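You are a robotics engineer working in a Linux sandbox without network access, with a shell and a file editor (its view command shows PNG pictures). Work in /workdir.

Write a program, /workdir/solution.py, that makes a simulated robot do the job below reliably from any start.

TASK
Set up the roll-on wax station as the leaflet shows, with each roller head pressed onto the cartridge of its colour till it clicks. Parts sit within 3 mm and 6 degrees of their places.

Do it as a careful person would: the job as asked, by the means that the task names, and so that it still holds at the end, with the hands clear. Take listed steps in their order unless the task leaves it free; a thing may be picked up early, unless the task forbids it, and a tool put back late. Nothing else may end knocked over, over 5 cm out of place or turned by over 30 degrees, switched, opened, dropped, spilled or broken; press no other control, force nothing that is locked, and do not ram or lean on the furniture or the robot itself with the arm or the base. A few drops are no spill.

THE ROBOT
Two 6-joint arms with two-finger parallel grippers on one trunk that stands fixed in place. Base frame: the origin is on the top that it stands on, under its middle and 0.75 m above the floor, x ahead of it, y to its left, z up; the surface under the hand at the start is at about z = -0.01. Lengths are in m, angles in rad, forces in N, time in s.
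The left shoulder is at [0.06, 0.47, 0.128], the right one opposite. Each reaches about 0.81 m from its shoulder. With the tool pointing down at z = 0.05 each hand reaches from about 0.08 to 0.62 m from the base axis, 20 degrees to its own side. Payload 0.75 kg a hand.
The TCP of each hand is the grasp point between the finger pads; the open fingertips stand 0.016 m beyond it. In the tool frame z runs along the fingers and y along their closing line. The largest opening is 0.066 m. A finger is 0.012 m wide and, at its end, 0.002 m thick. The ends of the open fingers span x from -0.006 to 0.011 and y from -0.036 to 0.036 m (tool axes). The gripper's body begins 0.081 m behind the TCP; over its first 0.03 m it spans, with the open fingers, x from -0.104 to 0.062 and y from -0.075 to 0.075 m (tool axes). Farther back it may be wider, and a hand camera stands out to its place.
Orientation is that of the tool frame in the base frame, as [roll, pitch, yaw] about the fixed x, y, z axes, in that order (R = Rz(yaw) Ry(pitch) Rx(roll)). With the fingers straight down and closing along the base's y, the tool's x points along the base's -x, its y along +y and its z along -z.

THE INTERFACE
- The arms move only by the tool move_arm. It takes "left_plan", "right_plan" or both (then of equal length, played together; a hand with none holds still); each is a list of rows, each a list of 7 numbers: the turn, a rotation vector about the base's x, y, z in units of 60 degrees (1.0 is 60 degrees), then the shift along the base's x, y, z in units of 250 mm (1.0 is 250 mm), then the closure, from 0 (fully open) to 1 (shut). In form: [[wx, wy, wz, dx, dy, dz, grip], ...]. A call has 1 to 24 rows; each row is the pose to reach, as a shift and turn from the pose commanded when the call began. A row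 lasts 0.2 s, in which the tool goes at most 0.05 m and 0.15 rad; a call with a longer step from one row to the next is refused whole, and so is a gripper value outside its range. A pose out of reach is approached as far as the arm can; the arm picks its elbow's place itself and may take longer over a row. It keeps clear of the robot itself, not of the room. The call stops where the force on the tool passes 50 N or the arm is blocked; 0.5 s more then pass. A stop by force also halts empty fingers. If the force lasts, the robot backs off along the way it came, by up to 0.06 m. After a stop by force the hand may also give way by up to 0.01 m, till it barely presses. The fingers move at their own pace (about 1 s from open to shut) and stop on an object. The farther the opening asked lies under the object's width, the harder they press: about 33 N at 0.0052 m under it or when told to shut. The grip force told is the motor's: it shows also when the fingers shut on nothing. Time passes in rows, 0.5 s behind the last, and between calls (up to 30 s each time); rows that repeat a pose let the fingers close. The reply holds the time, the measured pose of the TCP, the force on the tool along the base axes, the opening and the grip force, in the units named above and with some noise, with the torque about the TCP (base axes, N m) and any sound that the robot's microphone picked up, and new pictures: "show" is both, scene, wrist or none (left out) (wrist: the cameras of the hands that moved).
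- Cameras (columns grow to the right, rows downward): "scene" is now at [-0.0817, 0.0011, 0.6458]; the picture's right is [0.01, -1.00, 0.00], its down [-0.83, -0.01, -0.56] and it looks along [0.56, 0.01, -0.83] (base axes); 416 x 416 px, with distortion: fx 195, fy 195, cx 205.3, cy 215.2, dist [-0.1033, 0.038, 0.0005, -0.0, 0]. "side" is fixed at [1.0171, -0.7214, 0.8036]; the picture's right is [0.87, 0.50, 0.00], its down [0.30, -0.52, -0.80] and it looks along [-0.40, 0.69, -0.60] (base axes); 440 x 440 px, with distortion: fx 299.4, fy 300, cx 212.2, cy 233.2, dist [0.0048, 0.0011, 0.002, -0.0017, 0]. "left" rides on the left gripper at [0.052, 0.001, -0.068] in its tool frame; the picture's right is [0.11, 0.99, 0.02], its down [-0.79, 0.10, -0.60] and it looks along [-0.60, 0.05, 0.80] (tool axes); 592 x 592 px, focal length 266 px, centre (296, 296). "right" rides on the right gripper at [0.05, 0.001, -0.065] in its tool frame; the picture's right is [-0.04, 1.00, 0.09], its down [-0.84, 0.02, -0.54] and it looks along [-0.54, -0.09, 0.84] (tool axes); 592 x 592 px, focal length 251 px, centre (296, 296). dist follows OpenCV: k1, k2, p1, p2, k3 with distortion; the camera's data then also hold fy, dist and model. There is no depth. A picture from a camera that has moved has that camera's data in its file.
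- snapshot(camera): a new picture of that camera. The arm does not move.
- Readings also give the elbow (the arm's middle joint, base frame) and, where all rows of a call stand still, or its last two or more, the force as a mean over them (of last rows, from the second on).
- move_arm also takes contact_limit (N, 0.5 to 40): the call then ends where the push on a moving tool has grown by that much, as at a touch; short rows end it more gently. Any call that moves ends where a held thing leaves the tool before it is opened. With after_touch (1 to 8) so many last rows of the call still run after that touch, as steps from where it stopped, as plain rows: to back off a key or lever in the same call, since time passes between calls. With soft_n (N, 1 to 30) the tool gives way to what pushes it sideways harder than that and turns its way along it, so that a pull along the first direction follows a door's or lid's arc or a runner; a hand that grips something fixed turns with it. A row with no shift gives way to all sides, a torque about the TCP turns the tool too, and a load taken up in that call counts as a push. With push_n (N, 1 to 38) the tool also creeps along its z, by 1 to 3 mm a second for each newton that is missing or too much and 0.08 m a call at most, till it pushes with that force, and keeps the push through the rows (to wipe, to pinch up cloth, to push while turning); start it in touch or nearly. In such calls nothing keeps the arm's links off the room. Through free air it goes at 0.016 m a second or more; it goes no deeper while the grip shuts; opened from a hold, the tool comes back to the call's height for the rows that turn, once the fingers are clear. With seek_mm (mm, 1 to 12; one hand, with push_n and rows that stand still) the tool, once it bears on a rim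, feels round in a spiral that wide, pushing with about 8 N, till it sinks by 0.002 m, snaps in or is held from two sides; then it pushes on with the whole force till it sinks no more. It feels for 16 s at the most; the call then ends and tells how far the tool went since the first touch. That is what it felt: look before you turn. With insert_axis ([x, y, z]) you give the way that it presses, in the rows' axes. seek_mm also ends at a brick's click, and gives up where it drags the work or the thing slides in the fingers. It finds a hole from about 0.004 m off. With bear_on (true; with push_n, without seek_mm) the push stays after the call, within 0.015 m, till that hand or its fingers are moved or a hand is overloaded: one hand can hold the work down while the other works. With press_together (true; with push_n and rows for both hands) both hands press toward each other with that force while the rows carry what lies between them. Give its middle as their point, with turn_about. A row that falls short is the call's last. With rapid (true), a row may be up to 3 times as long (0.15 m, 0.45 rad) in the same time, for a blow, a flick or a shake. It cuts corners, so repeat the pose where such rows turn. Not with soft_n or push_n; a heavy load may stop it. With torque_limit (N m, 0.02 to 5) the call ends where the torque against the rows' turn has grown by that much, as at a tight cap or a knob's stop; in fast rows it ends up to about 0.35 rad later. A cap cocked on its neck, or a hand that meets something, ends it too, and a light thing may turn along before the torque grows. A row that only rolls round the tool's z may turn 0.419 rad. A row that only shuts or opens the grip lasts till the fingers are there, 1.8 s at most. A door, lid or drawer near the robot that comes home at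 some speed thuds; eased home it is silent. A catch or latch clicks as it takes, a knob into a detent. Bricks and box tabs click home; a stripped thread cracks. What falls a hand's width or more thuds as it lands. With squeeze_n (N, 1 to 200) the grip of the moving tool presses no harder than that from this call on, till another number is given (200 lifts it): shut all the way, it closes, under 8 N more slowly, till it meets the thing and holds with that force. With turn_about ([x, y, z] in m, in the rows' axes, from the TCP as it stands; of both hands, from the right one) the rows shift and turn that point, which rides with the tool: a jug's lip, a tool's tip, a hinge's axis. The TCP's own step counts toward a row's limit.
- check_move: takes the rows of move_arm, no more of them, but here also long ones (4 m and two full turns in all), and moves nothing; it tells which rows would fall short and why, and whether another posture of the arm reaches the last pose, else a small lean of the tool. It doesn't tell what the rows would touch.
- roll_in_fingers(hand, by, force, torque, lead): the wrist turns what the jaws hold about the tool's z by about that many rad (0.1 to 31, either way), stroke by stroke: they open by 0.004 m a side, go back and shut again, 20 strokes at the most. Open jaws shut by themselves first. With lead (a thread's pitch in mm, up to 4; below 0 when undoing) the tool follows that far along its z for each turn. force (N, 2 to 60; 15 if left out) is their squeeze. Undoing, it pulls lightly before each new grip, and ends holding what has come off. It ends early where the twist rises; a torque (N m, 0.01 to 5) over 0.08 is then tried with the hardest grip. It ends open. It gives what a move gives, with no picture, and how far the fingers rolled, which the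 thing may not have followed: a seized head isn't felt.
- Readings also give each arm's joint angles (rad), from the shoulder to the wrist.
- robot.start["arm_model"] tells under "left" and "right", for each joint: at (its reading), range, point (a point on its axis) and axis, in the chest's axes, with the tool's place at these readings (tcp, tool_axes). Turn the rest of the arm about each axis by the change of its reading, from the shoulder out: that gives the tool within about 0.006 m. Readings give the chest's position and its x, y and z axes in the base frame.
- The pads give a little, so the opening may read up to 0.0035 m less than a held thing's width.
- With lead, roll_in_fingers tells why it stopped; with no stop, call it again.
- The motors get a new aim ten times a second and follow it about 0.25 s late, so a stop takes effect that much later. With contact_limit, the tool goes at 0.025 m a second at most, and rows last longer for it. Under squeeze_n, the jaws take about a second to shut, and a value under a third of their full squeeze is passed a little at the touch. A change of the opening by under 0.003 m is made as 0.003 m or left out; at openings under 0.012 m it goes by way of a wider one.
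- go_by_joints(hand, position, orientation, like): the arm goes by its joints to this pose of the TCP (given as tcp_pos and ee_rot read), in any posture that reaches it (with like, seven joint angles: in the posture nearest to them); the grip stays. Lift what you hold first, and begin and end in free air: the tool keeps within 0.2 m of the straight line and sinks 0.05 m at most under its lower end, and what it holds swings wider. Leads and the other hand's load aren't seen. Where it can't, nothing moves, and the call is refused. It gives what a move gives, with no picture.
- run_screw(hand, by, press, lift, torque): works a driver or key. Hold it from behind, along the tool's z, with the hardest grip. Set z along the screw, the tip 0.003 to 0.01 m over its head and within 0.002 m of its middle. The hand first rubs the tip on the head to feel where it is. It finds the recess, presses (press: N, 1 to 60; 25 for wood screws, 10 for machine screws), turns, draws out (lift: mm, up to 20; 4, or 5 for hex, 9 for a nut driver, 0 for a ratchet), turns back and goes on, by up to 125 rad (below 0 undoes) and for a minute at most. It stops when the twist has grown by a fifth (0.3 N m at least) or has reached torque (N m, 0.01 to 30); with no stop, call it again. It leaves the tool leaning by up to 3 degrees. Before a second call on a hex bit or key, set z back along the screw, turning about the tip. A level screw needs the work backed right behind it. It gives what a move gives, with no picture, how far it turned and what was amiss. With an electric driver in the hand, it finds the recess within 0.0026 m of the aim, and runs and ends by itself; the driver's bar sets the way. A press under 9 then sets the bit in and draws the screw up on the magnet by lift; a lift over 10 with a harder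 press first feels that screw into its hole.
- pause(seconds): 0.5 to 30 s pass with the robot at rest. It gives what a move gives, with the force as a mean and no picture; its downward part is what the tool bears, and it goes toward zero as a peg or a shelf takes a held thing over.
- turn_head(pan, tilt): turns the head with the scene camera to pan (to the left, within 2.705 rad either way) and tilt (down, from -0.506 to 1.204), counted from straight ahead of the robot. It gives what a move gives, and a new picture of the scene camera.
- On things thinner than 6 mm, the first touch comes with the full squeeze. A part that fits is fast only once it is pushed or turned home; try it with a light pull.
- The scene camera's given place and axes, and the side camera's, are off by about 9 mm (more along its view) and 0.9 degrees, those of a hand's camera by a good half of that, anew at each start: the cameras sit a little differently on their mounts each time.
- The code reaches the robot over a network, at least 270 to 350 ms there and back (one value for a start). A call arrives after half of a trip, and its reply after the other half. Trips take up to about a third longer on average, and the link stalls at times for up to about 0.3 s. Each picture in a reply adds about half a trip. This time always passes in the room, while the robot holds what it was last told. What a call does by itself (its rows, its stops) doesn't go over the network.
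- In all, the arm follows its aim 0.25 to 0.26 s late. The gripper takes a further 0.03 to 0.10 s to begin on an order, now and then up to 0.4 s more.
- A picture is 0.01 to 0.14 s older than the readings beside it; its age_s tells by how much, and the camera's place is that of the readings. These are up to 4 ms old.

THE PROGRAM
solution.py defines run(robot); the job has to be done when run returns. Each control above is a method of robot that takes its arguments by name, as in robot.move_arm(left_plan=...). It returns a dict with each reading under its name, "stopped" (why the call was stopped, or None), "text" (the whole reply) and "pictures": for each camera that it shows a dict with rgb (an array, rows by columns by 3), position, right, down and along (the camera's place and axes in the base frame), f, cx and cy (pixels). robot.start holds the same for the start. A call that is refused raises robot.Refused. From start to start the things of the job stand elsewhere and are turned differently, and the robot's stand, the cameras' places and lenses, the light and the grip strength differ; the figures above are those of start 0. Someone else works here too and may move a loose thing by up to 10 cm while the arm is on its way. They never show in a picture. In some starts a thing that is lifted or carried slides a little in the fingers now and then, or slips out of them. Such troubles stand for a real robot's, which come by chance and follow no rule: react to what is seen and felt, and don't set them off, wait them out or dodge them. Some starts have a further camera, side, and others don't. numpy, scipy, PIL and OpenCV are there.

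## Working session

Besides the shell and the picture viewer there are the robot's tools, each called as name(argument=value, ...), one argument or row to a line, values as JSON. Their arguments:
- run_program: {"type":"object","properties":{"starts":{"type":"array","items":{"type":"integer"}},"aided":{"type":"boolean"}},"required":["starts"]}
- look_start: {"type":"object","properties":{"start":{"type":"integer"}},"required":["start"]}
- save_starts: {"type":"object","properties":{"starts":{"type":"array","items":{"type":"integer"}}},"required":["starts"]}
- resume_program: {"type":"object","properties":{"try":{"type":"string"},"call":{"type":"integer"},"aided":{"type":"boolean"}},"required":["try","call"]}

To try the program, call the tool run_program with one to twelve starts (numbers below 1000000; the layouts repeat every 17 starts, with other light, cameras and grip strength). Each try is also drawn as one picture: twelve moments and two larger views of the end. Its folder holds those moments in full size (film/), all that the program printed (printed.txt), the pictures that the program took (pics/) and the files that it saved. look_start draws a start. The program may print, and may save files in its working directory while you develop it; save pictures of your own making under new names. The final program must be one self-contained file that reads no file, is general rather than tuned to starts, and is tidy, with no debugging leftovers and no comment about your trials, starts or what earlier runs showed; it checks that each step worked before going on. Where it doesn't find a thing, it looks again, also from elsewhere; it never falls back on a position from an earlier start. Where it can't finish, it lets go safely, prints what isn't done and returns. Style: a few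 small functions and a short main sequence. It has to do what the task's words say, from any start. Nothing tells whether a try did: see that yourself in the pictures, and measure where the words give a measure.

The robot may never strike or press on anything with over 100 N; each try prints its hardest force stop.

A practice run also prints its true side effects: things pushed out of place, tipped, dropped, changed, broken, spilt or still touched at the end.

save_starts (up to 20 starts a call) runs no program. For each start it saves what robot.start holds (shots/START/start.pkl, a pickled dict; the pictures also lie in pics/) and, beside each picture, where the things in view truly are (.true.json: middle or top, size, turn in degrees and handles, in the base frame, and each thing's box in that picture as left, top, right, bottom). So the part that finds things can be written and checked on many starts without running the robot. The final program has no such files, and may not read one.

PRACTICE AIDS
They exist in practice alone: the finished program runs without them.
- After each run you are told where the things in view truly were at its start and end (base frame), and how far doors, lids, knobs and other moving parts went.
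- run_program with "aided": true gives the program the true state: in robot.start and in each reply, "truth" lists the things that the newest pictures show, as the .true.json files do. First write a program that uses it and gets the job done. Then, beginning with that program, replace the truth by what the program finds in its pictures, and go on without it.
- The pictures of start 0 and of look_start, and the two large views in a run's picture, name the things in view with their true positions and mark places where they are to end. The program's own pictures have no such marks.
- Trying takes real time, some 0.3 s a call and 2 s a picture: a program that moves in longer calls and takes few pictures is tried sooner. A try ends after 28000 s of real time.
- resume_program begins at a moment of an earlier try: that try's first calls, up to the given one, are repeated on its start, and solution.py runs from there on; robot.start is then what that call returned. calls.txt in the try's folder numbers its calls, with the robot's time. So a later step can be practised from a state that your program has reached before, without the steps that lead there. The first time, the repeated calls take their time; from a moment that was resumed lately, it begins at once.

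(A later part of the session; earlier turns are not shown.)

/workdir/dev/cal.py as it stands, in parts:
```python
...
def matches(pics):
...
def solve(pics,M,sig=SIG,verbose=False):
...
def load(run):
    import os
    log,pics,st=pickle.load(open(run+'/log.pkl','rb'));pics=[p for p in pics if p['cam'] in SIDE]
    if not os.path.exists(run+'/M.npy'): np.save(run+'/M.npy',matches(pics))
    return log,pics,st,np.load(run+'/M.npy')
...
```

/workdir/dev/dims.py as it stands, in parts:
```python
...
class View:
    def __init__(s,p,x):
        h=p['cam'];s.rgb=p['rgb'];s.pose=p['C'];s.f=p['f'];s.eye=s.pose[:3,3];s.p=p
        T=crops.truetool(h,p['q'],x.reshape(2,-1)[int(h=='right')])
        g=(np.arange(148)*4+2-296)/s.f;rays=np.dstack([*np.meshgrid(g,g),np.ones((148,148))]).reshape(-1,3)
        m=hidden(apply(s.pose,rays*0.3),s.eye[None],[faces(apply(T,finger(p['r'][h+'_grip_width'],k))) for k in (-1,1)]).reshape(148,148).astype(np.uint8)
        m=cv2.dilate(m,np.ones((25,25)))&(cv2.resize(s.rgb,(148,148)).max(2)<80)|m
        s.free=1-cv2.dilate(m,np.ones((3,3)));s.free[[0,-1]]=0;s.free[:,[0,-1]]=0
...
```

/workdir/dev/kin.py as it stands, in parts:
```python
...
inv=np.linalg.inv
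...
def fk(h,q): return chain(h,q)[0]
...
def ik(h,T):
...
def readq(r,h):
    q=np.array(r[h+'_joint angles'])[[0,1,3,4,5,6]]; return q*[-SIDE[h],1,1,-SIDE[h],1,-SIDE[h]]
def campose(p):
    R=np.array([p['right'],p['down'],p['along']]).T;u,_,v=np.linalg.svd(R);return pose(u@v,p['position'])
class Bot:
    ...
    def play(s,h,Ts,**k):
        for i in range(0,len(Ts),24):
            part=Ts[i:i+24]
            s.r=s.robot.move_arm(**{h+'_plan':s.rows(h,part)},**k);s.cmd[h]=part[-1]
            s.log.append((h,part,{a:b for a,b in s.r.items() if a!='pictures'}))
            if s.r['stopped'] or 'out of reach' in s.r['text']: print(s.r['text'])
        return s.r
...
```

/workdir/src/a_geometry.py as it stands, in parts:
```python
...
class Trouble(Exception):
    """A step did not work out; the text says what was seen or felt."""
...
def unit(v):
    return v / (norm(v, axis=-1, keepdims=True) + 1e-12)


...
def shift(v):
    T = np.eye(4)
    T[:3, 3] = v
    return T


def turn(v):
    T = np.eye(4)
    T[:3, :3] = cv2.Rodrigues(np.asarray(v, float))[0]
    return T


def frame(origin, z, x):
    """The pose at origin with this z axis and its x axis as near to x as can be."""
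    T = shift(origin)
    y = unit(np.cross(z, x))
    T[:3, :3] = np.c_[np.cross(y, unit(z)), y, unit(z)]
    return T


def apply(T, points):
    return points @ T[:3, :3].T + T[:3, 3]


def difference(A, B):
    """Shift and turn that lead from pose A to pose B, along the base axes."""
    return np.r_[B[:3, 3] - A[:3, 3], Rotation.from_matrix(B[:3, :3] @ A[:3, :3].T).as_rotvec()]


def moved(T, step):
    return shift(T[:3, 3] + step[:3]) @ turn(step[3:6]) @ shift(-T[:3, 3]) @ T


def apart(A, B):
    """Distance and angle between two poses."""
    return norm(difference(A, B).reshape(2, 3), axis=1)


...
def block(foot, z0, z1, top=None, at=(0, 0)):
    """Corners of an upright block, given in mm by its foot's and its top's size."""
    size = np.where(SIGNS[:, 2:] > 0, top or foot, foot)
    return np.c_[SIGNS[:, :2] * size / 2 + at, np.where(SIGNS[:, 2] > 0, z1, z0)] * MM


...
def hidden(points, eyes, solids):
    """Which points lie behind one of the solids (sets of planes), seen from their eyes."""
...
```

```bash
cd /workdir && cat >> src/b_shapes.py <<'E'


def rim(size, z, at=(0, 0)):
    return block(size, z, z, at=at)


def panels(width, z0, z1, depth):
    return [block((width, 0), z0, z1, at=(0, side * depth / 2)) for side in (-1, 1)]


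def roller_head(width):
    ears = [(block((2.2, 11.5), 26, 31.3, at=(side * (width / 2 - 1.1), 0)), 0.5) for side in (-1, 1)]
    return [(block((52, 24), 0, 14), 0.4), (block((52, 24), 14, 26, (1.08 * width - 4.8, 11.5)), 0), *ears], []


# The kit's drawing in mm. Its true scale is measured on the dock.
BAYS, SLOT = [(-86, -16), (0, -16), (86, -16)], (0, 36)
MODELS = {
    "dock": ([(block((274, 112), 0, 40), 4)],
             [rim((66.8, 38.8), 40, bay) for bay in BAYS] + [rim((76.8, 18.8), 40, SLOT)]),
    "carton": ([(block((76, 18), 0, 100), 0)], []),
    "warmer": ([(block((66, 38), 0, 100), 4)], [rim((52.8, 24.8), 100)] + panels(13.4, 38.4, 83, 38)),
    "cartridge": ([(block((52, 24), 0, 100), 3), (block((46, 18), 96, 110), 2.2)], panels(38.4, 9.4, 50, 24)),
    "wide head": roller_head(46), "medium head": roller_head(29), "narrow head": roller_head(16),
    "cover": ([(block((59, 31), 0, 56), 0.8)], []),
}
E
cat > src/c_arm.py <<'E'


# ---------------------------------------------------------------- the arms

SHOULDERS = {"left": [0.06, 0.47, 0.128], "right": [0.06, -0.47, 0.128]}
LINKS = np.array([[0, 0, 0], [0, 0, 0], [0.05955, 0, 0.3], [0, 0, 0.3], [0, 0, 0], [0, 0, 0.19975]])
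AXES = [2, 1, 1, 2, 1, 2]
LOWEST, HIGHEST = np.array([[-2.0, -1.2, 0.5, -2.0, 0.35, -2.9], [2.0, 1.12, 2.8, 2.0, 2.08, 2.9]])
STIFFNESS = np.array([43, 265, 227, 78, 37, 10.4])      # N m / rad
FULLY_OPEN = 0.066


def chain(q):
    """The frames of the six joints about the shoulder; the last is the tool's."""
    frames = [np.eye(4)]
    for angle, link, axis in zip(np.moveaxis(q, -1, 0), LINKS, AXES):
        T = np.zeros(angle.shape + (4, 4)) + shift(link)
        a, b = (axis + 1) % 3, (axis + 2) % 3
        T[..., a, a] = T[..., b, b] = np.cos(angle)
        T[..., b, a], T[..., a, b] = np.sin(angle), -np.sin(angle)
        frames.append(frames[-1] @ T)
    return np.array(frames[1:])


def solve_joints(T):
    """Joint angles for tool poses about the shoulder, elbow up; NaN where they are too far."""
    x, y, z = np.moveaxis(T[..., :3, 3] - T[..., :3, :3] @ LINKS[5], -1, 0)
    upper, fore, crank = norm(LINKS[2]), norm(LINKS[3]), np.arctan2(LINKS[2, 0], LINKS[2, 2])
    cos = (x * x + y * y + z * z - upper ** 2 - fore ** 2) / (2 * upper * fore)
    bend = np.arccos(np.where(abs(cos) < 1, cos, np.nan))
    lean = np.arctan2(np.hypot(x, y), z) - np.arctan2(fore * np.sin(bend), upper + fore * cos)
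    q = np.stack([np.arctan2(y, x), lean - crank, bend + crank] + [0 * x] * 3, -1)
    W = chain(q)[2][..., :3, :3].swapaxes(-1, -2) @ T[..., :3, :3]
    q[..., 3:] = np.stack([np.arctan2(W[..., 1, 2], W[..., 0, 2]), np.arccos(W[..., 2, 2].clip(-1, 1)),
                           np.arctan2(W[..., 2, 1], -W[..., 2, 0])], -1)
    return q


def in_range(q):
    return ((q > LOWEST) & (q < HIGHEST)).all(-1)


def torques(frames, point, force):
    """What each joint bears of a force at a point."""
    return dot(np.cross(point - frames[:, :3, 3], force), frames[range(6), :3, AXES])


def lag(q, heading):
    """How far a command has to lead the soft joints: their sag, and their friction on this heading."""
    frames = chain(q)
    elbow, wrist, tool = (torques(frames, frames[i, :3, 3], Z) for i in (2, 3, 5))
    sag = np.array([0, elbow[1] + wrist[1] + tool[1], 2 * wrist[2], 3.1 * tool[3], 2 * tool[4], 0])
    return (sag + heading * [0.27, 0.15 + 0.47 * abs(sag[1]), 0.47, 0.1, 0.11, 0.3]) * DEG


class Arm:
    """One arm, moved by its true joint angles. `errors` holds what the calibration found:
    six joint offsets, the camera's shift and turn on its bracket, the shoulder's shift and turn."""

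    def __init__(self, robot, side):
        self.robot, self.side, self.reply = robot, side, robot.start
        self.errors, self.heading, self.bias = np.zeros(18), np.zeros(6), np.zeros(6)
        self.opening, self.squeeze, self.held, self.in_hand = FULLY_OPEN, 200, None, None
        self.aim, self.goal = self.reading(), self.angles()

    def read(self, name):
        return np.array(self.reply[f"{self.side}_{name}"])

    def reading(self):
        return shift(self.read("tcp_pos")) @ turn(Rotation.from_euler("xyz", self.read("ee_rot")).as_rotvec())

    def angles(self):
        signs = [-1 if self.side == "left" else 1, 1] * 3
        return self.read("joint angles")[[0, 1, 3, 4, 5, 6]] * np.take(signs, [0, 1, 1, 0, 1, 0])

    def base(self):
        return moved(shift(SHOULDERS[self.side]), self.errors[12:])

    def correction(self, q):
        """What turns a pose as read, at these joint readings, into the true one."""
        return self.base() @ chain(q + self.errors[:6])[5] @ inv(shift(SHOULDERS[self.side]) @ chain(q)[5])

    def tool(self):
        return self.correction(self.angles()) @ self.reading()

    def joints(self, T):
        return solve_joints(inv(self.base()) @ T)

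    def pose(self, q):
        return self.base() @ chain(q)[5]

    def command(self, q):
        """The pose to ask for so that the joints come to rest at q."""
        self.heading = np.clip(self.heading + (q - self.goal) / (0.06 * DEG), -1, 1)
        self.goal = q
        return shift(SHOULDERS[self.side]) @ chain(q - self.errors[:6] + lag(q, self.heading) + self.bias)[5]

    def jump(self, q):
        """An absolute command, which also makes the commanded pose known again after a stop."""
        aim = self.command(q)
        self.reply = self.robot.go_by_joints(
            hand=self.side, position=aim[:3, 3].tolist(),
            orientation=Rotation.from_matrix(aim[:3, :3]).as_euler("xyz").tolist())
        self.aim = aim

    def play(self, aims, **options):
        for first in range(0, len(aims), 24):
            rows = [[*np.roll(difference(self.aim, aim), 3) / np.repeat([60 * DEG, 0.25], 3),
                     1 - self.opening / FULLY_OPEN] for aim in aims[first:first + 24]]
            self.reply = self.robot.move_arm(**{self.side + "_plan": np.array(rows).tolist()}, **options)
            self.aim = aims[first + len(rows) - 1]
            why = self.reply["stopped"] or "out of reach" in self.reply["text"] and "out of reach"
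            if why:
                self.jump(self.joints(self.tool()))
                raise Trouble(f"the {self.side} arm stopped: {why}")

    def follow(self, path, speed=1.0):
        """Go along path(s), joint angles for s from 0 to 1, easing in and out."""
        for count in itertools.count(1):
            s = np.linspace(0, 1, count + 1)
            qs = path(s - np.sin(2 * np.pi * s) / 16)
            if np.isnan(qs).any():
                raise Trouble(f"the way is out of the {self.side} arm's reach")
            steps = np.diff(self.pose(qs), axis=0)
            if max(norm(steps[:, :3, 3], axis=1).max() / 0.038, norm(steps[:, :3, :3], axis=(1, 2)).max() / 0.17) < speed:
                break
        aims = [self.command(q) for q in qs[1:]]
        self.play(aims + aims[-1:])

    def swing(self, q, speed=1.0):
        start = self.goal
        self.follow(lambda s: start + np.outer(s, q - start), speed)

    def line(self, T, speed=0.5):
        start = self.pose(self.goal)
        step = difference(start, T)
        self.follow(lambda s: self.joints(np.array([moved(start, step * t) for t in s])), speed)

    def settle(self, within=0.6 * MM, lever=0.03):
        """In free air, trim the command till the point `lever` ahead of the tool is where it should be."""
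        goal = self.goal
        for _ in range(5):
            miss, angle = apart(self.tool() @ shift(Z * lever), self.pose(goal) @ shift(Z * lever))
            if miss < within and angle < within * 8:
                return
            now = self.joints(self.tool())
            self.bias, self.goal = np.clip(self.bias + 0.5 * (goal - now), -DEG, DEG), now
            self.swing(goal)

    def grip(self, opening, squeeze=200):
        self.opening = min(opening, FULLY_OPEN)
        self.play([self.aim] * 3, squeeze_n=squeeze)
E
cat > src/d_vision.py <<'E'


# ---------------------------------------------------------------- pictures and edge fitting

def fingers(opening):
    """The two fingers as blocks in the tool frame."""
    blocks = []
    for side, (piece, near, far) in itertools.product((-1, 1), [
            (block((52, 17), -40, 16, (15, 3), (1.5, 0)), 1.5, 13.5), (block((56, 21), -78, -40, (52, 17)), 13.5, 21)]):
        blocks.append(piece + np.outer(opening / 2 + np.where(SIGNS[:, 2] > 0, near, far) * MM, side * Y))
    return blocks


class View:
    """A new picture from an arm's hand camera, with a mask of what the fingers leave free."""

    def __init__(self, arm):
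        picture = arm.robot.snapshot(camera=arm.side)["pictures"][arm.side]
        self.arm, self.q, self.rgb, self.f = arm, arm.angles(), np.asarray(picture["rgb"], np.uint8), picture["f"]
        self.centre = np.array([picture["cx"], picture["cy"]]) - 0.5
        axes = Rotation.from_matrix(np.transpose([picture[k] for k in ("right", "down", "along")]))
        self.as_read = shift(picture["position"]) @ turn(axes.as_rotvec())
        self.place(arm.correction(self.q) @ self.as_read @ moved(np.eye(4), arm.errors[6:12]))
        self.on_tool = inv(arm.tool()) @ self.pose
        small = cv2.resize(self.rgb, None, fx=0.25, fy=0.25)
        grid = np.indices(small.shape[:2])[::-1].reshape(2, -1).T * 4 + 1.5
        mask = hidden(apply(self.on_tool, self.rays(grid)), self.on_tool[None, :3, 3],
                      map(faces, fingers(arm.read("grip_width")))).reshape(small.shape[:2]).astype(np.uint8)
        mask = cv2.dilate(mask, np.ones((25, 25))) & (small.max(2) < 70) | cv2.erode(mask, np.ones((13, 13)))
        self.free = np.pad(cv2.dilate(mask, np.ones((3, 3)))[1:-1, 1:-1] == 0, 1)

    def place(self, pose):
        self.pose, self.eye = pose, pose[:3, 3]
        return self

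    def rays(self, pixels):
        return np.c_[(pixels - self.centre) / self.f, np.ones(len(pixels))]

    def pixels(self, points):
        c = (points - self.eye) @ self.pose[:3, :3]
        return (c[..., :2] / np.maximum(c[..., 2:], 1e-4) * self.f + self.centre).astype(np.float32)

    def shows(self, points):
        cell = np.clip(self.pixels(points) / 4, 0, len(self.free) - 1).astype(int)
        return self.free[cell[..., 1], cell[..., 0]]

    def sample(self, points, image=None):
        """The picture's values at a two-dimensional array of points."""
        return cv2.remap(self.rgb if image is None else image, self.pixels(points), None,
                         cv2.INTER_LINEAR, borderMode=cv2.BORDER_REPLICATE)


def outline(shape, T, views, solids):
    """The edge points that the views would show of a shape at pose T: view, place, normal, direction."""
    eyes = np.array([view.eye for view in views])
    ray = unit(shape.points - apply(inv(T), eyes)[:, None])
    a, b = -dot(ray, shape.face_a), -dot(ray, shape.face_b)
    across, outward = np.cross(shape.along, ray), unit(shape.face_a + shape.face_b)
    seen = (np.maximum(a, b) > 0.08) & (norm(across, axis=-1) > 0.2) & ((a * b < 0) | (shape.radius[:, 0] < 1.3 * MM))
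    across = unit(across) * np.where(dot(across, outward) < 0, -1, 1)[..., None]
    points = apply(T, shape.points + shape.radius * np.where((a * b < 0)[..., None], across, outward))
    seen &= np.array([view.shows(p) for view, p in zip(views, points)])
    seen[seen] = ~hidden(points[seen], eyes[np.nonzero(seen)[0]], [s @ inv(T) for s in shape.solids] + list(solids))
    view, point = np.nonzero(seen)
    return view, points[seen], across[seen] @ T[:3, :3].T, shape.along[point] @ T[:3, :3].T


def measure(shape, T, views, solids, reach):
    """Seek an edge within reach of each outline point: view, place, normal, offset, pixel size, clearness."""
    which, points, across, along = outline(shape, T, views, solids)
    pixel = norm(points - np.array([view.eye for view in views])[which], axis=1) / 280
    step, t = np.maximum(reach / 8, pixel / 2), np.arange(-9, 10)
    grid = (points[:, None, None] + (across * step[:, None])[:, None, None] * t[:, None]
            + (along * pixel[:, None])[:, None, None] * np.arange(-2, 3)[:, None, None])
    strips = np.zeros(grid.shape, np.float32)
    for i in np.unique(which):
        strips[which == i] = views[i].sample(grid[which == i].reshape(-1, 95, 3)).reshape(-1, 5, 19, 3)
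    slopes = strips[:, :, 2:] - strips[:, :, :-2]
    g, rows = norm(slopes.mean(1), axis=-1), np.arange(len(points))
    peaks = (g[:, 1:-1] >= g[:, 2:]) & (g[:, 1:-1] >= g[:, :-2])
    j = (peaks * g[:, 1:-1] ** 0.6 * np.exp(-t[2:-2] ** 2 / 32)).argmax(1) + 1
    before, peak, after = g[rows, j - 1], g[rows, j], g[rows, j + 1]
    offset = (j - 8 + np.clip((after - before) / (2 * (2 * peak - before - after) + 1e-6), -0.5, 0.5)) * step
    peak = np.maximum(peak - norm(slopes[rows, :, j].std(1), axis=-1), 0)
    return which, points, across, offset, pixel, peak ** 2 / (peak ** 2 + 36)


def fit(shape, start, views, solids=(), reaches=(6, 4, 3, 2, 1, 1), doubt=(10 * MM, 15 * DEG)):
    """Pull a shape onto the edges in the views. Returns its pose and, view by view, how many
    of its outline points found their edge and how many there are."""
    T, prior = start, np.repeat(doubt, 6 // len(doubt)) ** -2.0
    for reach in np.array(reaches) * MM:
        which, points, across, offset, pixel, clear = measure(shape, T, views, solids, reach)
        J = np.c_[across, np.cross(points - T[:3, 3], across)]
        weight = 0.3 * clear / (np.maximum(pixel / 2, reach / 3) ** 2 + offset ** 2)
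        T = moved(T, np.linalg.solve(J.T @ (J * weight[:, None]) + np.diag(prior),
                                     J.T @ (weight * offset) + prior * difference(T, start)))
    found = np.bincount(which, clear * np.exp(-(offset / (pixel + 0.3 * MM)) ** 2 / 2), len(views))
    return T, found, np.bincount(which, minlength=len(views))
E
cat > dev/lib.py <<'E'
import glob as _g, sys, pickle, time, copy
sys.path.insert(0,'/workdir/dev')
for _f in sorted(_g.glob('/workdir/src/*.py')): exec(compile(open(_f).read(),_f,'exec'))
np.set_printoptions(precision=2,suppress=True,linewidth=200)
U=np.array([MM]*3+[DEG]*3)
E
python3 - <<'E'
import sys; sys.path.insert(0,'/workdir/dev')
from lib import *
import kin
q=np.array([0.3,0.2,1.5,0.4,1.2,-0.7]);print(abs(shift(SHOULDERS['left'])@chain(q)[5]-kin.fk('left',q)).max(),solve_joints(chain(np.array([q,q]))[5]),lag(q,np.zeros(6))/DEG)
for run in ['004_start0','004_start8','005_start2']:
    log,pics,st=pickle.load(open(f'runs/{run}/log.pkl','rb'));E=[];last={}
    for h,part,r in log:
        c=kin.ik(h,part[-1]);q=kin.ik(h,kin.read(r,h))
        if len(part)>2 or h not in last:
            if h in last: hd=np.sign(c-last[h][0])*(abs(c-last[h][0])>0.03)
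            else: hd=np.zeros(6)
            last[h]=c,hd
        else:
            hd=last[h][1]
            if hd.all(): E.append((c-q-lag(q,hd))/DEG)
    if E: print(run,len(E),np.mean(E,0),np.std(E,0))
E
```

```text
1.1102230246251565e-16 [[ 0.3  0.2  1.5  0.4  1.2 -0.7]
 [ 0.3  0.2  1.5  0.4  1.2 -0.7]] [ 0.   -1.   -0.59  0.22 -0.08  0.  ]
004_start0 55 [ 0.    0.03 -0.01  0.    0.03 -0.03] [0.15 0.14 0.26 0.14 0.2  0.2 ]
004_start8 55 [ 0.02  0.02 -0.04 -0.07  0.04  0.02] [0.26 0.29 0.54 0.15 0.34 0.26]
005_start2 42 [ 0.05 -0.22  0.2  -0.04  0.12  0.12] [0.48 0.71 0.81 0.31 0.28 0.58]
```

```bash
cd /workdir && cat > dev/survopt.py <<'E'
from lib import *
import kin
log,pics,st=pickle.load(open('/workdir/runs/004_start0/log.pkl','rb'))
class R:
    start=st
    def snapshot(s,camera): return st
arm=Arm(R(),'left');v=View(arm);mount=v.on_tool
print(v.free.mean())
cv2.imwrite('/workdir/v/a.png',(v.rgb[...,::-1]*0.7+cv2.resize((~v.free).astype(np.uint8),(592,592))[...,None]*[0,0,70]).astype(np.uint8))
G=np.array([(x,y,z) for x in np.arange(0.1,0.69,0.058) for y in np.arange(0.02,0.57,0.06) for z in (0,0.08)])
DOWN=turn(np.pi*Y)
def tool(p): return shift(p[:3]/100)@turn([p[3]*DEG,p[4]*DEG,0])@turn(Z*p[5]*DEG)@DOWN
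SIG=np.r_[np.radians([1.5,.5,.5,3,2,2]),[.005]*3,np.radians([.3]*3),[0.1]*3,[0.1]*3]
def J(q,cam):
    def f(e): return moved(shift(SHOULDERS['left']),e[12:])@chain(q+e[:6])[5]@(mount@moved(np.eye(4),e[6:12]) if cam else np.eye(4))
    a=f(SIG*0);return np.array([difference(a,f(e*1e-3))/1e-3 for e in np.diag(SIG)]).T/np.repeat([0.4*MM,0.08*DEG if cam else 0.3*DEG],3)[:,None]
rng=np.random.default_rng(int(sys.argv[1]));W=0;n=0
while n<30:
    q=arm.joints(tool(np.r_[rng.uniform([20,0,3,-35,-20,-90],[50,40,12,5,20,90])]))
    if in_range(q): j=J(q,0);W=W+j.T@j/30;n+=1
def make(p):
    T=tool(p);q=arm.joints(T)
    if not in_range(q) or p[2]<19 or p[2]>32 or p[0]<20 or p[0]>(40 if p[1]<40 else 50) or p[1]<0 or p[1]>52 or T[2,2]>-0.8 or abs(q[5])>2.7 or q[4]>1.98: return None
    if apply(T,np.array([-.108,0,-.082]))[2]<0.24: return None
    v.place(T@mount);H=0
    for s in (1,-1):
        g=G*[1,s,1];d=(g-v.eye)*[1,s,1];u=unit(d);w=v.shows(g)*np.minimum((0.3/norm(d,axis=1))**2,1.3);H=H+w[:,None,None]*(np.eye(3)-u[:,:,None]*u[:,None])
    j=J(q,1);lf=v.shows(np.array([(0.56,y,z) for y in(-.15,0,.15) for z in(.05,.2)]+[(0.35,0,0.04)]*2)).mean()
    return p,q,H,j.T@j*(0.25+0.75*min(1,2*lf))
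def cost(S,show=False):
    H=sum(s[2] for s in S)+np.eye(3)*0.1;c=np.trace(inv(H),axis1=1,axis2=2);k=np.trace(inv(sum(s[3] for s in S)+np.eye(18))@W)
    q=np.array([Q0]+[s[1] for s in S]+[Q0]);t=norm(np.diff(q,axis=0),axis=1).sum()
    if show: print(c.mean(),c.max(),k,t)
    return np.sqrt((c**2).mean())+0.3*k+0.02*t
Q0=arm.joints(tool(np.array([30,50,28,0,0,0])))
def rnd():
    while True:
        m=make(np.round(rng.uniform([20,0,19,-7,-7,-36],[50,52,32,7,7,36]))*[1,1,1,5,5,5])
        if m: return m
S=[rnd() for i in range(14)];c=cost(S);N=40000
for it in range(N):
    S2=list(S);i,j=sorted(rng.integers(14,size=2));r=rng.random();k=rng.integers(14)
    if r<0.2: S2[i:j+1]=S2[i:j+1][::-1]
    elif r<0.3: S2[k]=rnd()
    else:
        S2[k]=make(S[k][0]+np.round(rng.normal(0,[2,2,1,.7,.7,2]))*[1,1,1,5,5,5])
        if not S2[k]: continue
    c2=cost(S2)
    if c2<c-0.02*(1-it/N)**2*np.log(rng.random()): S,c=S2,c2
print(cost(S,True));print([tuple(int(a) for a in s[0]) for s in S])
E
cd dev; export OMP_NUM_THREADS=1; python3 survopt.py 1 & python3 survopt.py 2; wait
```

```text
0.6609751643535428
0.8654270188026607 1.7845263812975038 1.834183885530505 13.17249807900558
1.7292805158997522
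[(20, 49, 23, 5, -25, -80), (23, 52, 19, -5, 15, -70), (28, 52, 21, -10, 30, -80), (43, 46, 20, -35, 10, -90), (50, 48, 20, -35, -5, -95), (47, 52, 23, -15, -15, -95), (49, 52, 21, -15, -15, -95), (40, 15, 25, 10, -35, -210), (33, 11, 21, 10, -35, 140), (21, 9, 24, -25, -25, -120), (30, 26, 19, 20, -30, -55), (23, 33, 19, 30, -20, -45), (20, 14, 19, -35, 10, -5), (24, 29, 25, -35, 10, 5)]
0.6609751643535428
0.8515688920275639 1.6273987815108424 1.8004122271934107 15.373468323874427
1.7336418200674595
[(20, 28, 19, 35, 5, 0), (20, 10, 25, 15, -25, 45), (21, 8, 19, 25, -25, 45), (21, 17, 22, 15, 0, 10), (23, 8, 23, -20, 30, -30), (39, 40, 20, -20, 30, -40), (42, 52, 19, -5, 25, -85), (50, 47, 24, 5, 0, -100), (40, 18, 26, -10, -35, -165), (39, 17, 19, -35, -10, -140), (50, 52, 21, -10, -35, -100), (50, 52, 19, -10, -35, -95), (21, 50, 20, -30, -20, -45), (20, 52, 21, -35, 10, -5)]
```

View /workdir/v/a.png

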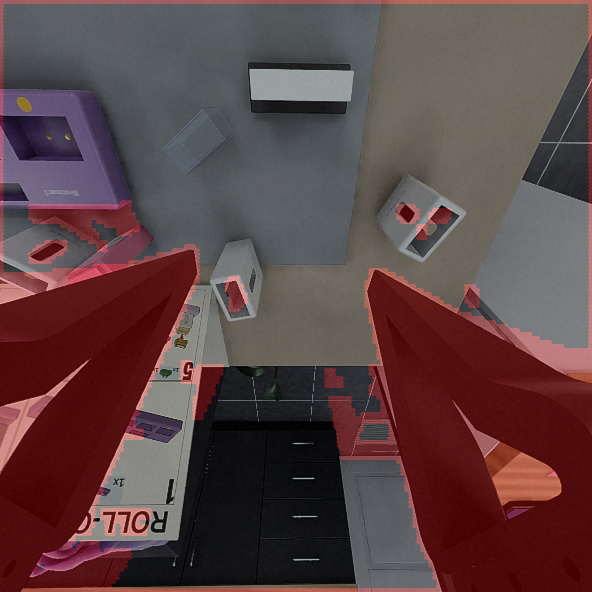

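```bash
cd /workdir && python3 - <<'E'
s=open('src/d_vision.py').read()
a=s.index('def fingers');b=s.index('class View')
s=s[:a]+'''def fingers(opening):
    """The two fingers in the tool frame, each as two blocks that narrow toward their outer ridge."""
    sections = {16: (2.5, 7.5, 5, 0, 3), -40: (0, 26, 10, 5, 23), -78: (0, 28, 12, 11, 31)}

    def corner(side, x, outer, z):
        middle, inner_width, outer_width, inner_y, outer_y = sections[z]
        return [middle + x * (outer_width if outer else inner_width),
                side * (opening / 2 / MM + (outer_y if outer else inner_y)), z]

    return [MM * np.array([corner(side, x, y == side, ends[int(z > 0)]) for x, y, z in SIGNS])
            for side in (-1, 1) for ends in ((-40, 16), (-78, -40))]


'''+s[b:]
s=s.replace("""        self.place(arm.correction(self.q) @ self.as_read @ moved(np.eye(4), arm.errors[6:12]))
        self.on_tool = inv(arm.tool()) @ self.pose
""","""        self.locate()
        on_tool = inv(arm.tool()) @ self.pose
""").replace("self.on_tool","on_tool").replace("""    def place(self, pose):
        self.pose, self.eye = pose, pose[:3, 3]
        return self
""","""    def locate(self):
        self.pose = self.arm.correction(self.q) @ self.as_read @ moved(np.eye(4), self.arm.errors[6:12])
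        self.eye = self.pose[:3, 3]
        return self.pose
""")
open('src/d_vision.py','w').write(s)
E
cat > src/e_survey.py <<'E'


# ---------------------------------------------------------------- survey and calibration

# Tool poses of the left hand (the right one mirrors them): x, y, z in cm, lean about x and y, roll.
PARK = (30, 50, 28, 0, 0, 0)
SURVEY = [(21, 50, 21, -30, -20, -45), (23, 52, 20, -5, 15, -70), (39, 40, 21, -20, 30, -40),
          (50, 48, 21, -35, -5, -95), (49, 52, 21, -10, -30, -100), (40, 34, 26, 15, -10, -130),
          (40, 18, 26, -10, -35, -165), (39, 17, 20, -35, -10, -140), (21, 9, 24, -25, -25, -120),
          (30, 26, 20, 20, -30, -55), (23, 8, 23, -20, 30, -30), (21, 9, 20, 20, -25, 45),
          (20, 28, 20, 30, 5, 0), (24, 29, 25, -35, 10, 5)]
LIKELY_ERRORS = np.r_[np.array([1.5, 0.5, 0.5, 3, 2, 2]) * DEG, [5 * MM] * 3, [0.3 * DEG] * 3,
                      [2 * MM] * 3, [0.23 * DEG] * 3]


def station(arm, numbers):
    x, y, z, about_x, about_y, roll = np.multiply(numbers, 1 if arm.side == "left" else [1, -1, 1, -1, 1, -1])
    lean = turn([about_x * DEG, about_y * DEG, 0])
    return arm.joints(shift([x / 100, y / 100, z / 100]) @ lean @ turn(Z * roll * DEG) @ turn(Y * np.pi))


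def match_features(views):
    """Features seen in two views, as rows: the two view numbers, the two rays, the feature's size."""
    sift, features, rows = cv2.SIFT_create(1200, contrastThreshold=0.015, enable_precise_upscale=True), [], []
    for view in views:
        keys, codes = sift.detectAndCompute(cv2.cvtColor(view.rgb, cv2.COLOR_RGB2GRAY), None)
        features.append((view.rays(np.array([k.pt for k in keys])), np.sqrt(codes / codes.sum(1, keepdims=True)),
                         np.array([k.size for k in keys])))
    for i, j in itertools.combinations(range(len(views)), 2):
        (rays, codes, size), (other_rays, other_codes, other_size) = features[i], features[j]
        unlike = 1 - codes @ other_codes.T
        partner, (best, second) = unlike.argmin(1), np.partition(unlike, 1)[:, :2].T
        pairs = np.c_[np.tile([i, j], (len(rays), 1)), rays, other_rays[partner], np.hypot(size, other_size[partner])]
        pairs = pairs[(best < 0.6 * second) & (unlike.min(0)[partner] == best)
                      & (norm(rays - other_rays[partner], axis=1) > 0.012)]
        if len(pairs) >= 15:
            _, agree = cv2.findEssentialMat(pairs[:, 2:4], pairs[:, 5:7], np.eye(3), cv2.USAC_FAST, 0.999, 0.0046)
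            if agree is not None and agree.sum() >= 12:
                rows.append(pairs[agree.ravel() > 0])
    if len(rows) < len(views):
        raise Trouble("the pictures have too little in common to calibrate the arms")
    return np.vstack(rows)


def sight_lines(views, matches):
    """For both views of each match: the camera's pose and the direction of its ray."""
    poses = np.array([view.locate() for view in views])[matches[:, :2].T.astype(int)]
    return poses, dot(poses[..., :3, :3], np.array([matches[:, None, 2:5], matches[:, None, 5:8]]))


def calibrate(arms, views, matches):
    """Find the errors of both arms with which the two rays of every match meet."""
    def misses(x):
        for arm, errors in zip(arms, x.reshape(2, -1)):
            arm.errors = errors * LIKELY_ERRORS
        poses, rays = sight_lines(views, matches)
        normals = np.cross(poses[1, :, :3, 3] - poses[0, :, :3, 3], rays[::-1])
        slope = norm(np.cross(normals, poses[..., :3, 2]), axis=(0, 2))
        return 260 * dot(rays[0], normals[0]) / slope / (0.2 + 0.02 * matches[:, 8])

    x, steps = np.zeros(36), np.eye(36)
    for tolerance in (60, 30, 15, 8, 4, 2, 1.5, 1.5, 1.5, 1.5):
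        miss = misses(x)
        J = np.array([(misses(x + 0.001 * step) - miss) / 0.001 for step in steps])
        weighted = J * 0.5 / (tolerance ** 2 + miss ** 2)
        x -= np.linalg.solve(weighted @ J.T + steps, weighted @ miss + x)
    if np.median(abs(misses(x))) > 3:
        raise Trouble("the calibration of the arms does not fit the pictures")


def survey(arms):
    """Photograph the table from many sides, one hand after the other."""
    views = []
    for arm in arms:
        arm.jump(station(arm, PARK))
    for arm in arms:
        for numbers in SURVEY:
            arm.swing(station(arm, numbers))
            views.append(View(arm))
        arm.swing(station(arm, PARK))
    return views
E
cat >> dev/lib.py <<'E'
Arm.__getstate__=lambda s:{k:({a:b for a,b in v.items() if a!='pictures'} if k=='reply' else v) for k,v in s.__dict__.items() if k!='robot'}
def dump(o,f): pickle.dump(o,open(f,'wb'))
def load(f): return pickle.load(open(f,'rb'))
E
cat > solution.py <<'E'
import sys; sys.path.insert(0,'/workdir/dev')
from lib import *
def run(robot):
    t=time.time();arms=[Arm(robot,s) for s in SHOULDERS];views=survey(arms);t1=time.time();sc=robot.snapshot(camera='scene')
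    M=match_features(views);t2=time.time();calibrate(arms,views,M);dump((arms,views,M,sc),'survey.pkl')
    print(len(M),round(t1-t),round(t2-t1),round(time.time()-t2))
E
python3 - <<'E'
import sys; sys.path.insert(0,'/workdir/dev')
from lib import *
log,pics,st=pickle.load(open('/workdir/runs/004_start0/log.pkl','rb'))
class R: start=st
for side in SHOULDERS:
  arm=Arm(R(),side);Q=[station(arm,n) for n in [PARK]+SURVEY+[PARK]];print(arm.angles()-arm.joints(arm.reading()))
for a,b in zip(Q,Q[1:]):
    T=arm.pose(np.linspace(a,b,20));P=np.array([apply(t,np.array([[-.108,0,-.082],[0,.075,-.081],[0,-.075,-.081],[.062,0,-.066],[0,0,-.2]])) for t in T])
    print(b,in_range(b),T[:,2,3].min().round(3),T[:,0,3].max().round(3),P[...,2].min().round(3),P[...,0].max().round(3),norm(P[...,:2],axis=-1).min().round(3))
E
```

```text
[ 0.  0. -0. -0.  0.  0.]
[ 0. -0.  0. -0. -0. -0.]
[-0.99 -0.69  2.35  0.58  1.73 -1.75] True 0.21 0.3 0.228 0.408 0.506
[-0.29 -0.41  2.1   0.01  1.73 -1.52] True 0.199 0.23 0.228 0.319 0.506
[ 0.01  0.24  1.44  0.37  1.97 -0.63] True 0.2 0.39 0.233 0.508 0.514
[-0.29  0.29  1.37  0.61  1.58 -1.97] True 0.205 0.5 0.227 0.568 0.544
[-0.25 -0.05  1.79  0.35  0.95 -2.13] True 0.205 0.5 0.229 0.568 0.605
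[ 0.54 -0.01  1.51 -0.31  1.62 -1.75] True 0.21 0.49 0.24 0.514 0.4
[ 0.85 -0.06  1.66 -0.39  1.02 -1.91] True 0.255 0.412 0.271 0.444 0.311
[ 0.56 -0.    1.8   0.53  0.91 -2.12] True 0.2 0.4 0.225 0.428 0.307
[ 1.35 -0.17  1.84 -0.38  0.96 -0.61] True 0.199 0.39 0.225 0.428 0.123
[ 1.09 -0.14  1.95 -0.63  1.44  0.25] True 0.2 0.3 0.221 0.321 0.123
[0.88 0.21 1.42 0.63 1.58 0.34] True 0.18 0.3 0.221 0.356 0.234
[ 1.42  0.32  1.33 -0.49  1.77  2.18] True 0.183 0.23 0.223 0.356 0.129
[ 1.08 -0.08  1.85 -0.17  1.87  1.07] True 0.2 0.221 0.223 0.317 0.129
[ 0.3  -0.45  2.07  0.64  1.52  0.36] True 0.199 0.24 0.232 0.359 0.269
[-0.12 -0.37  1.77  0.    1.74 -0.12] True 0.25 0.301 0.274 0.408 0.378
```

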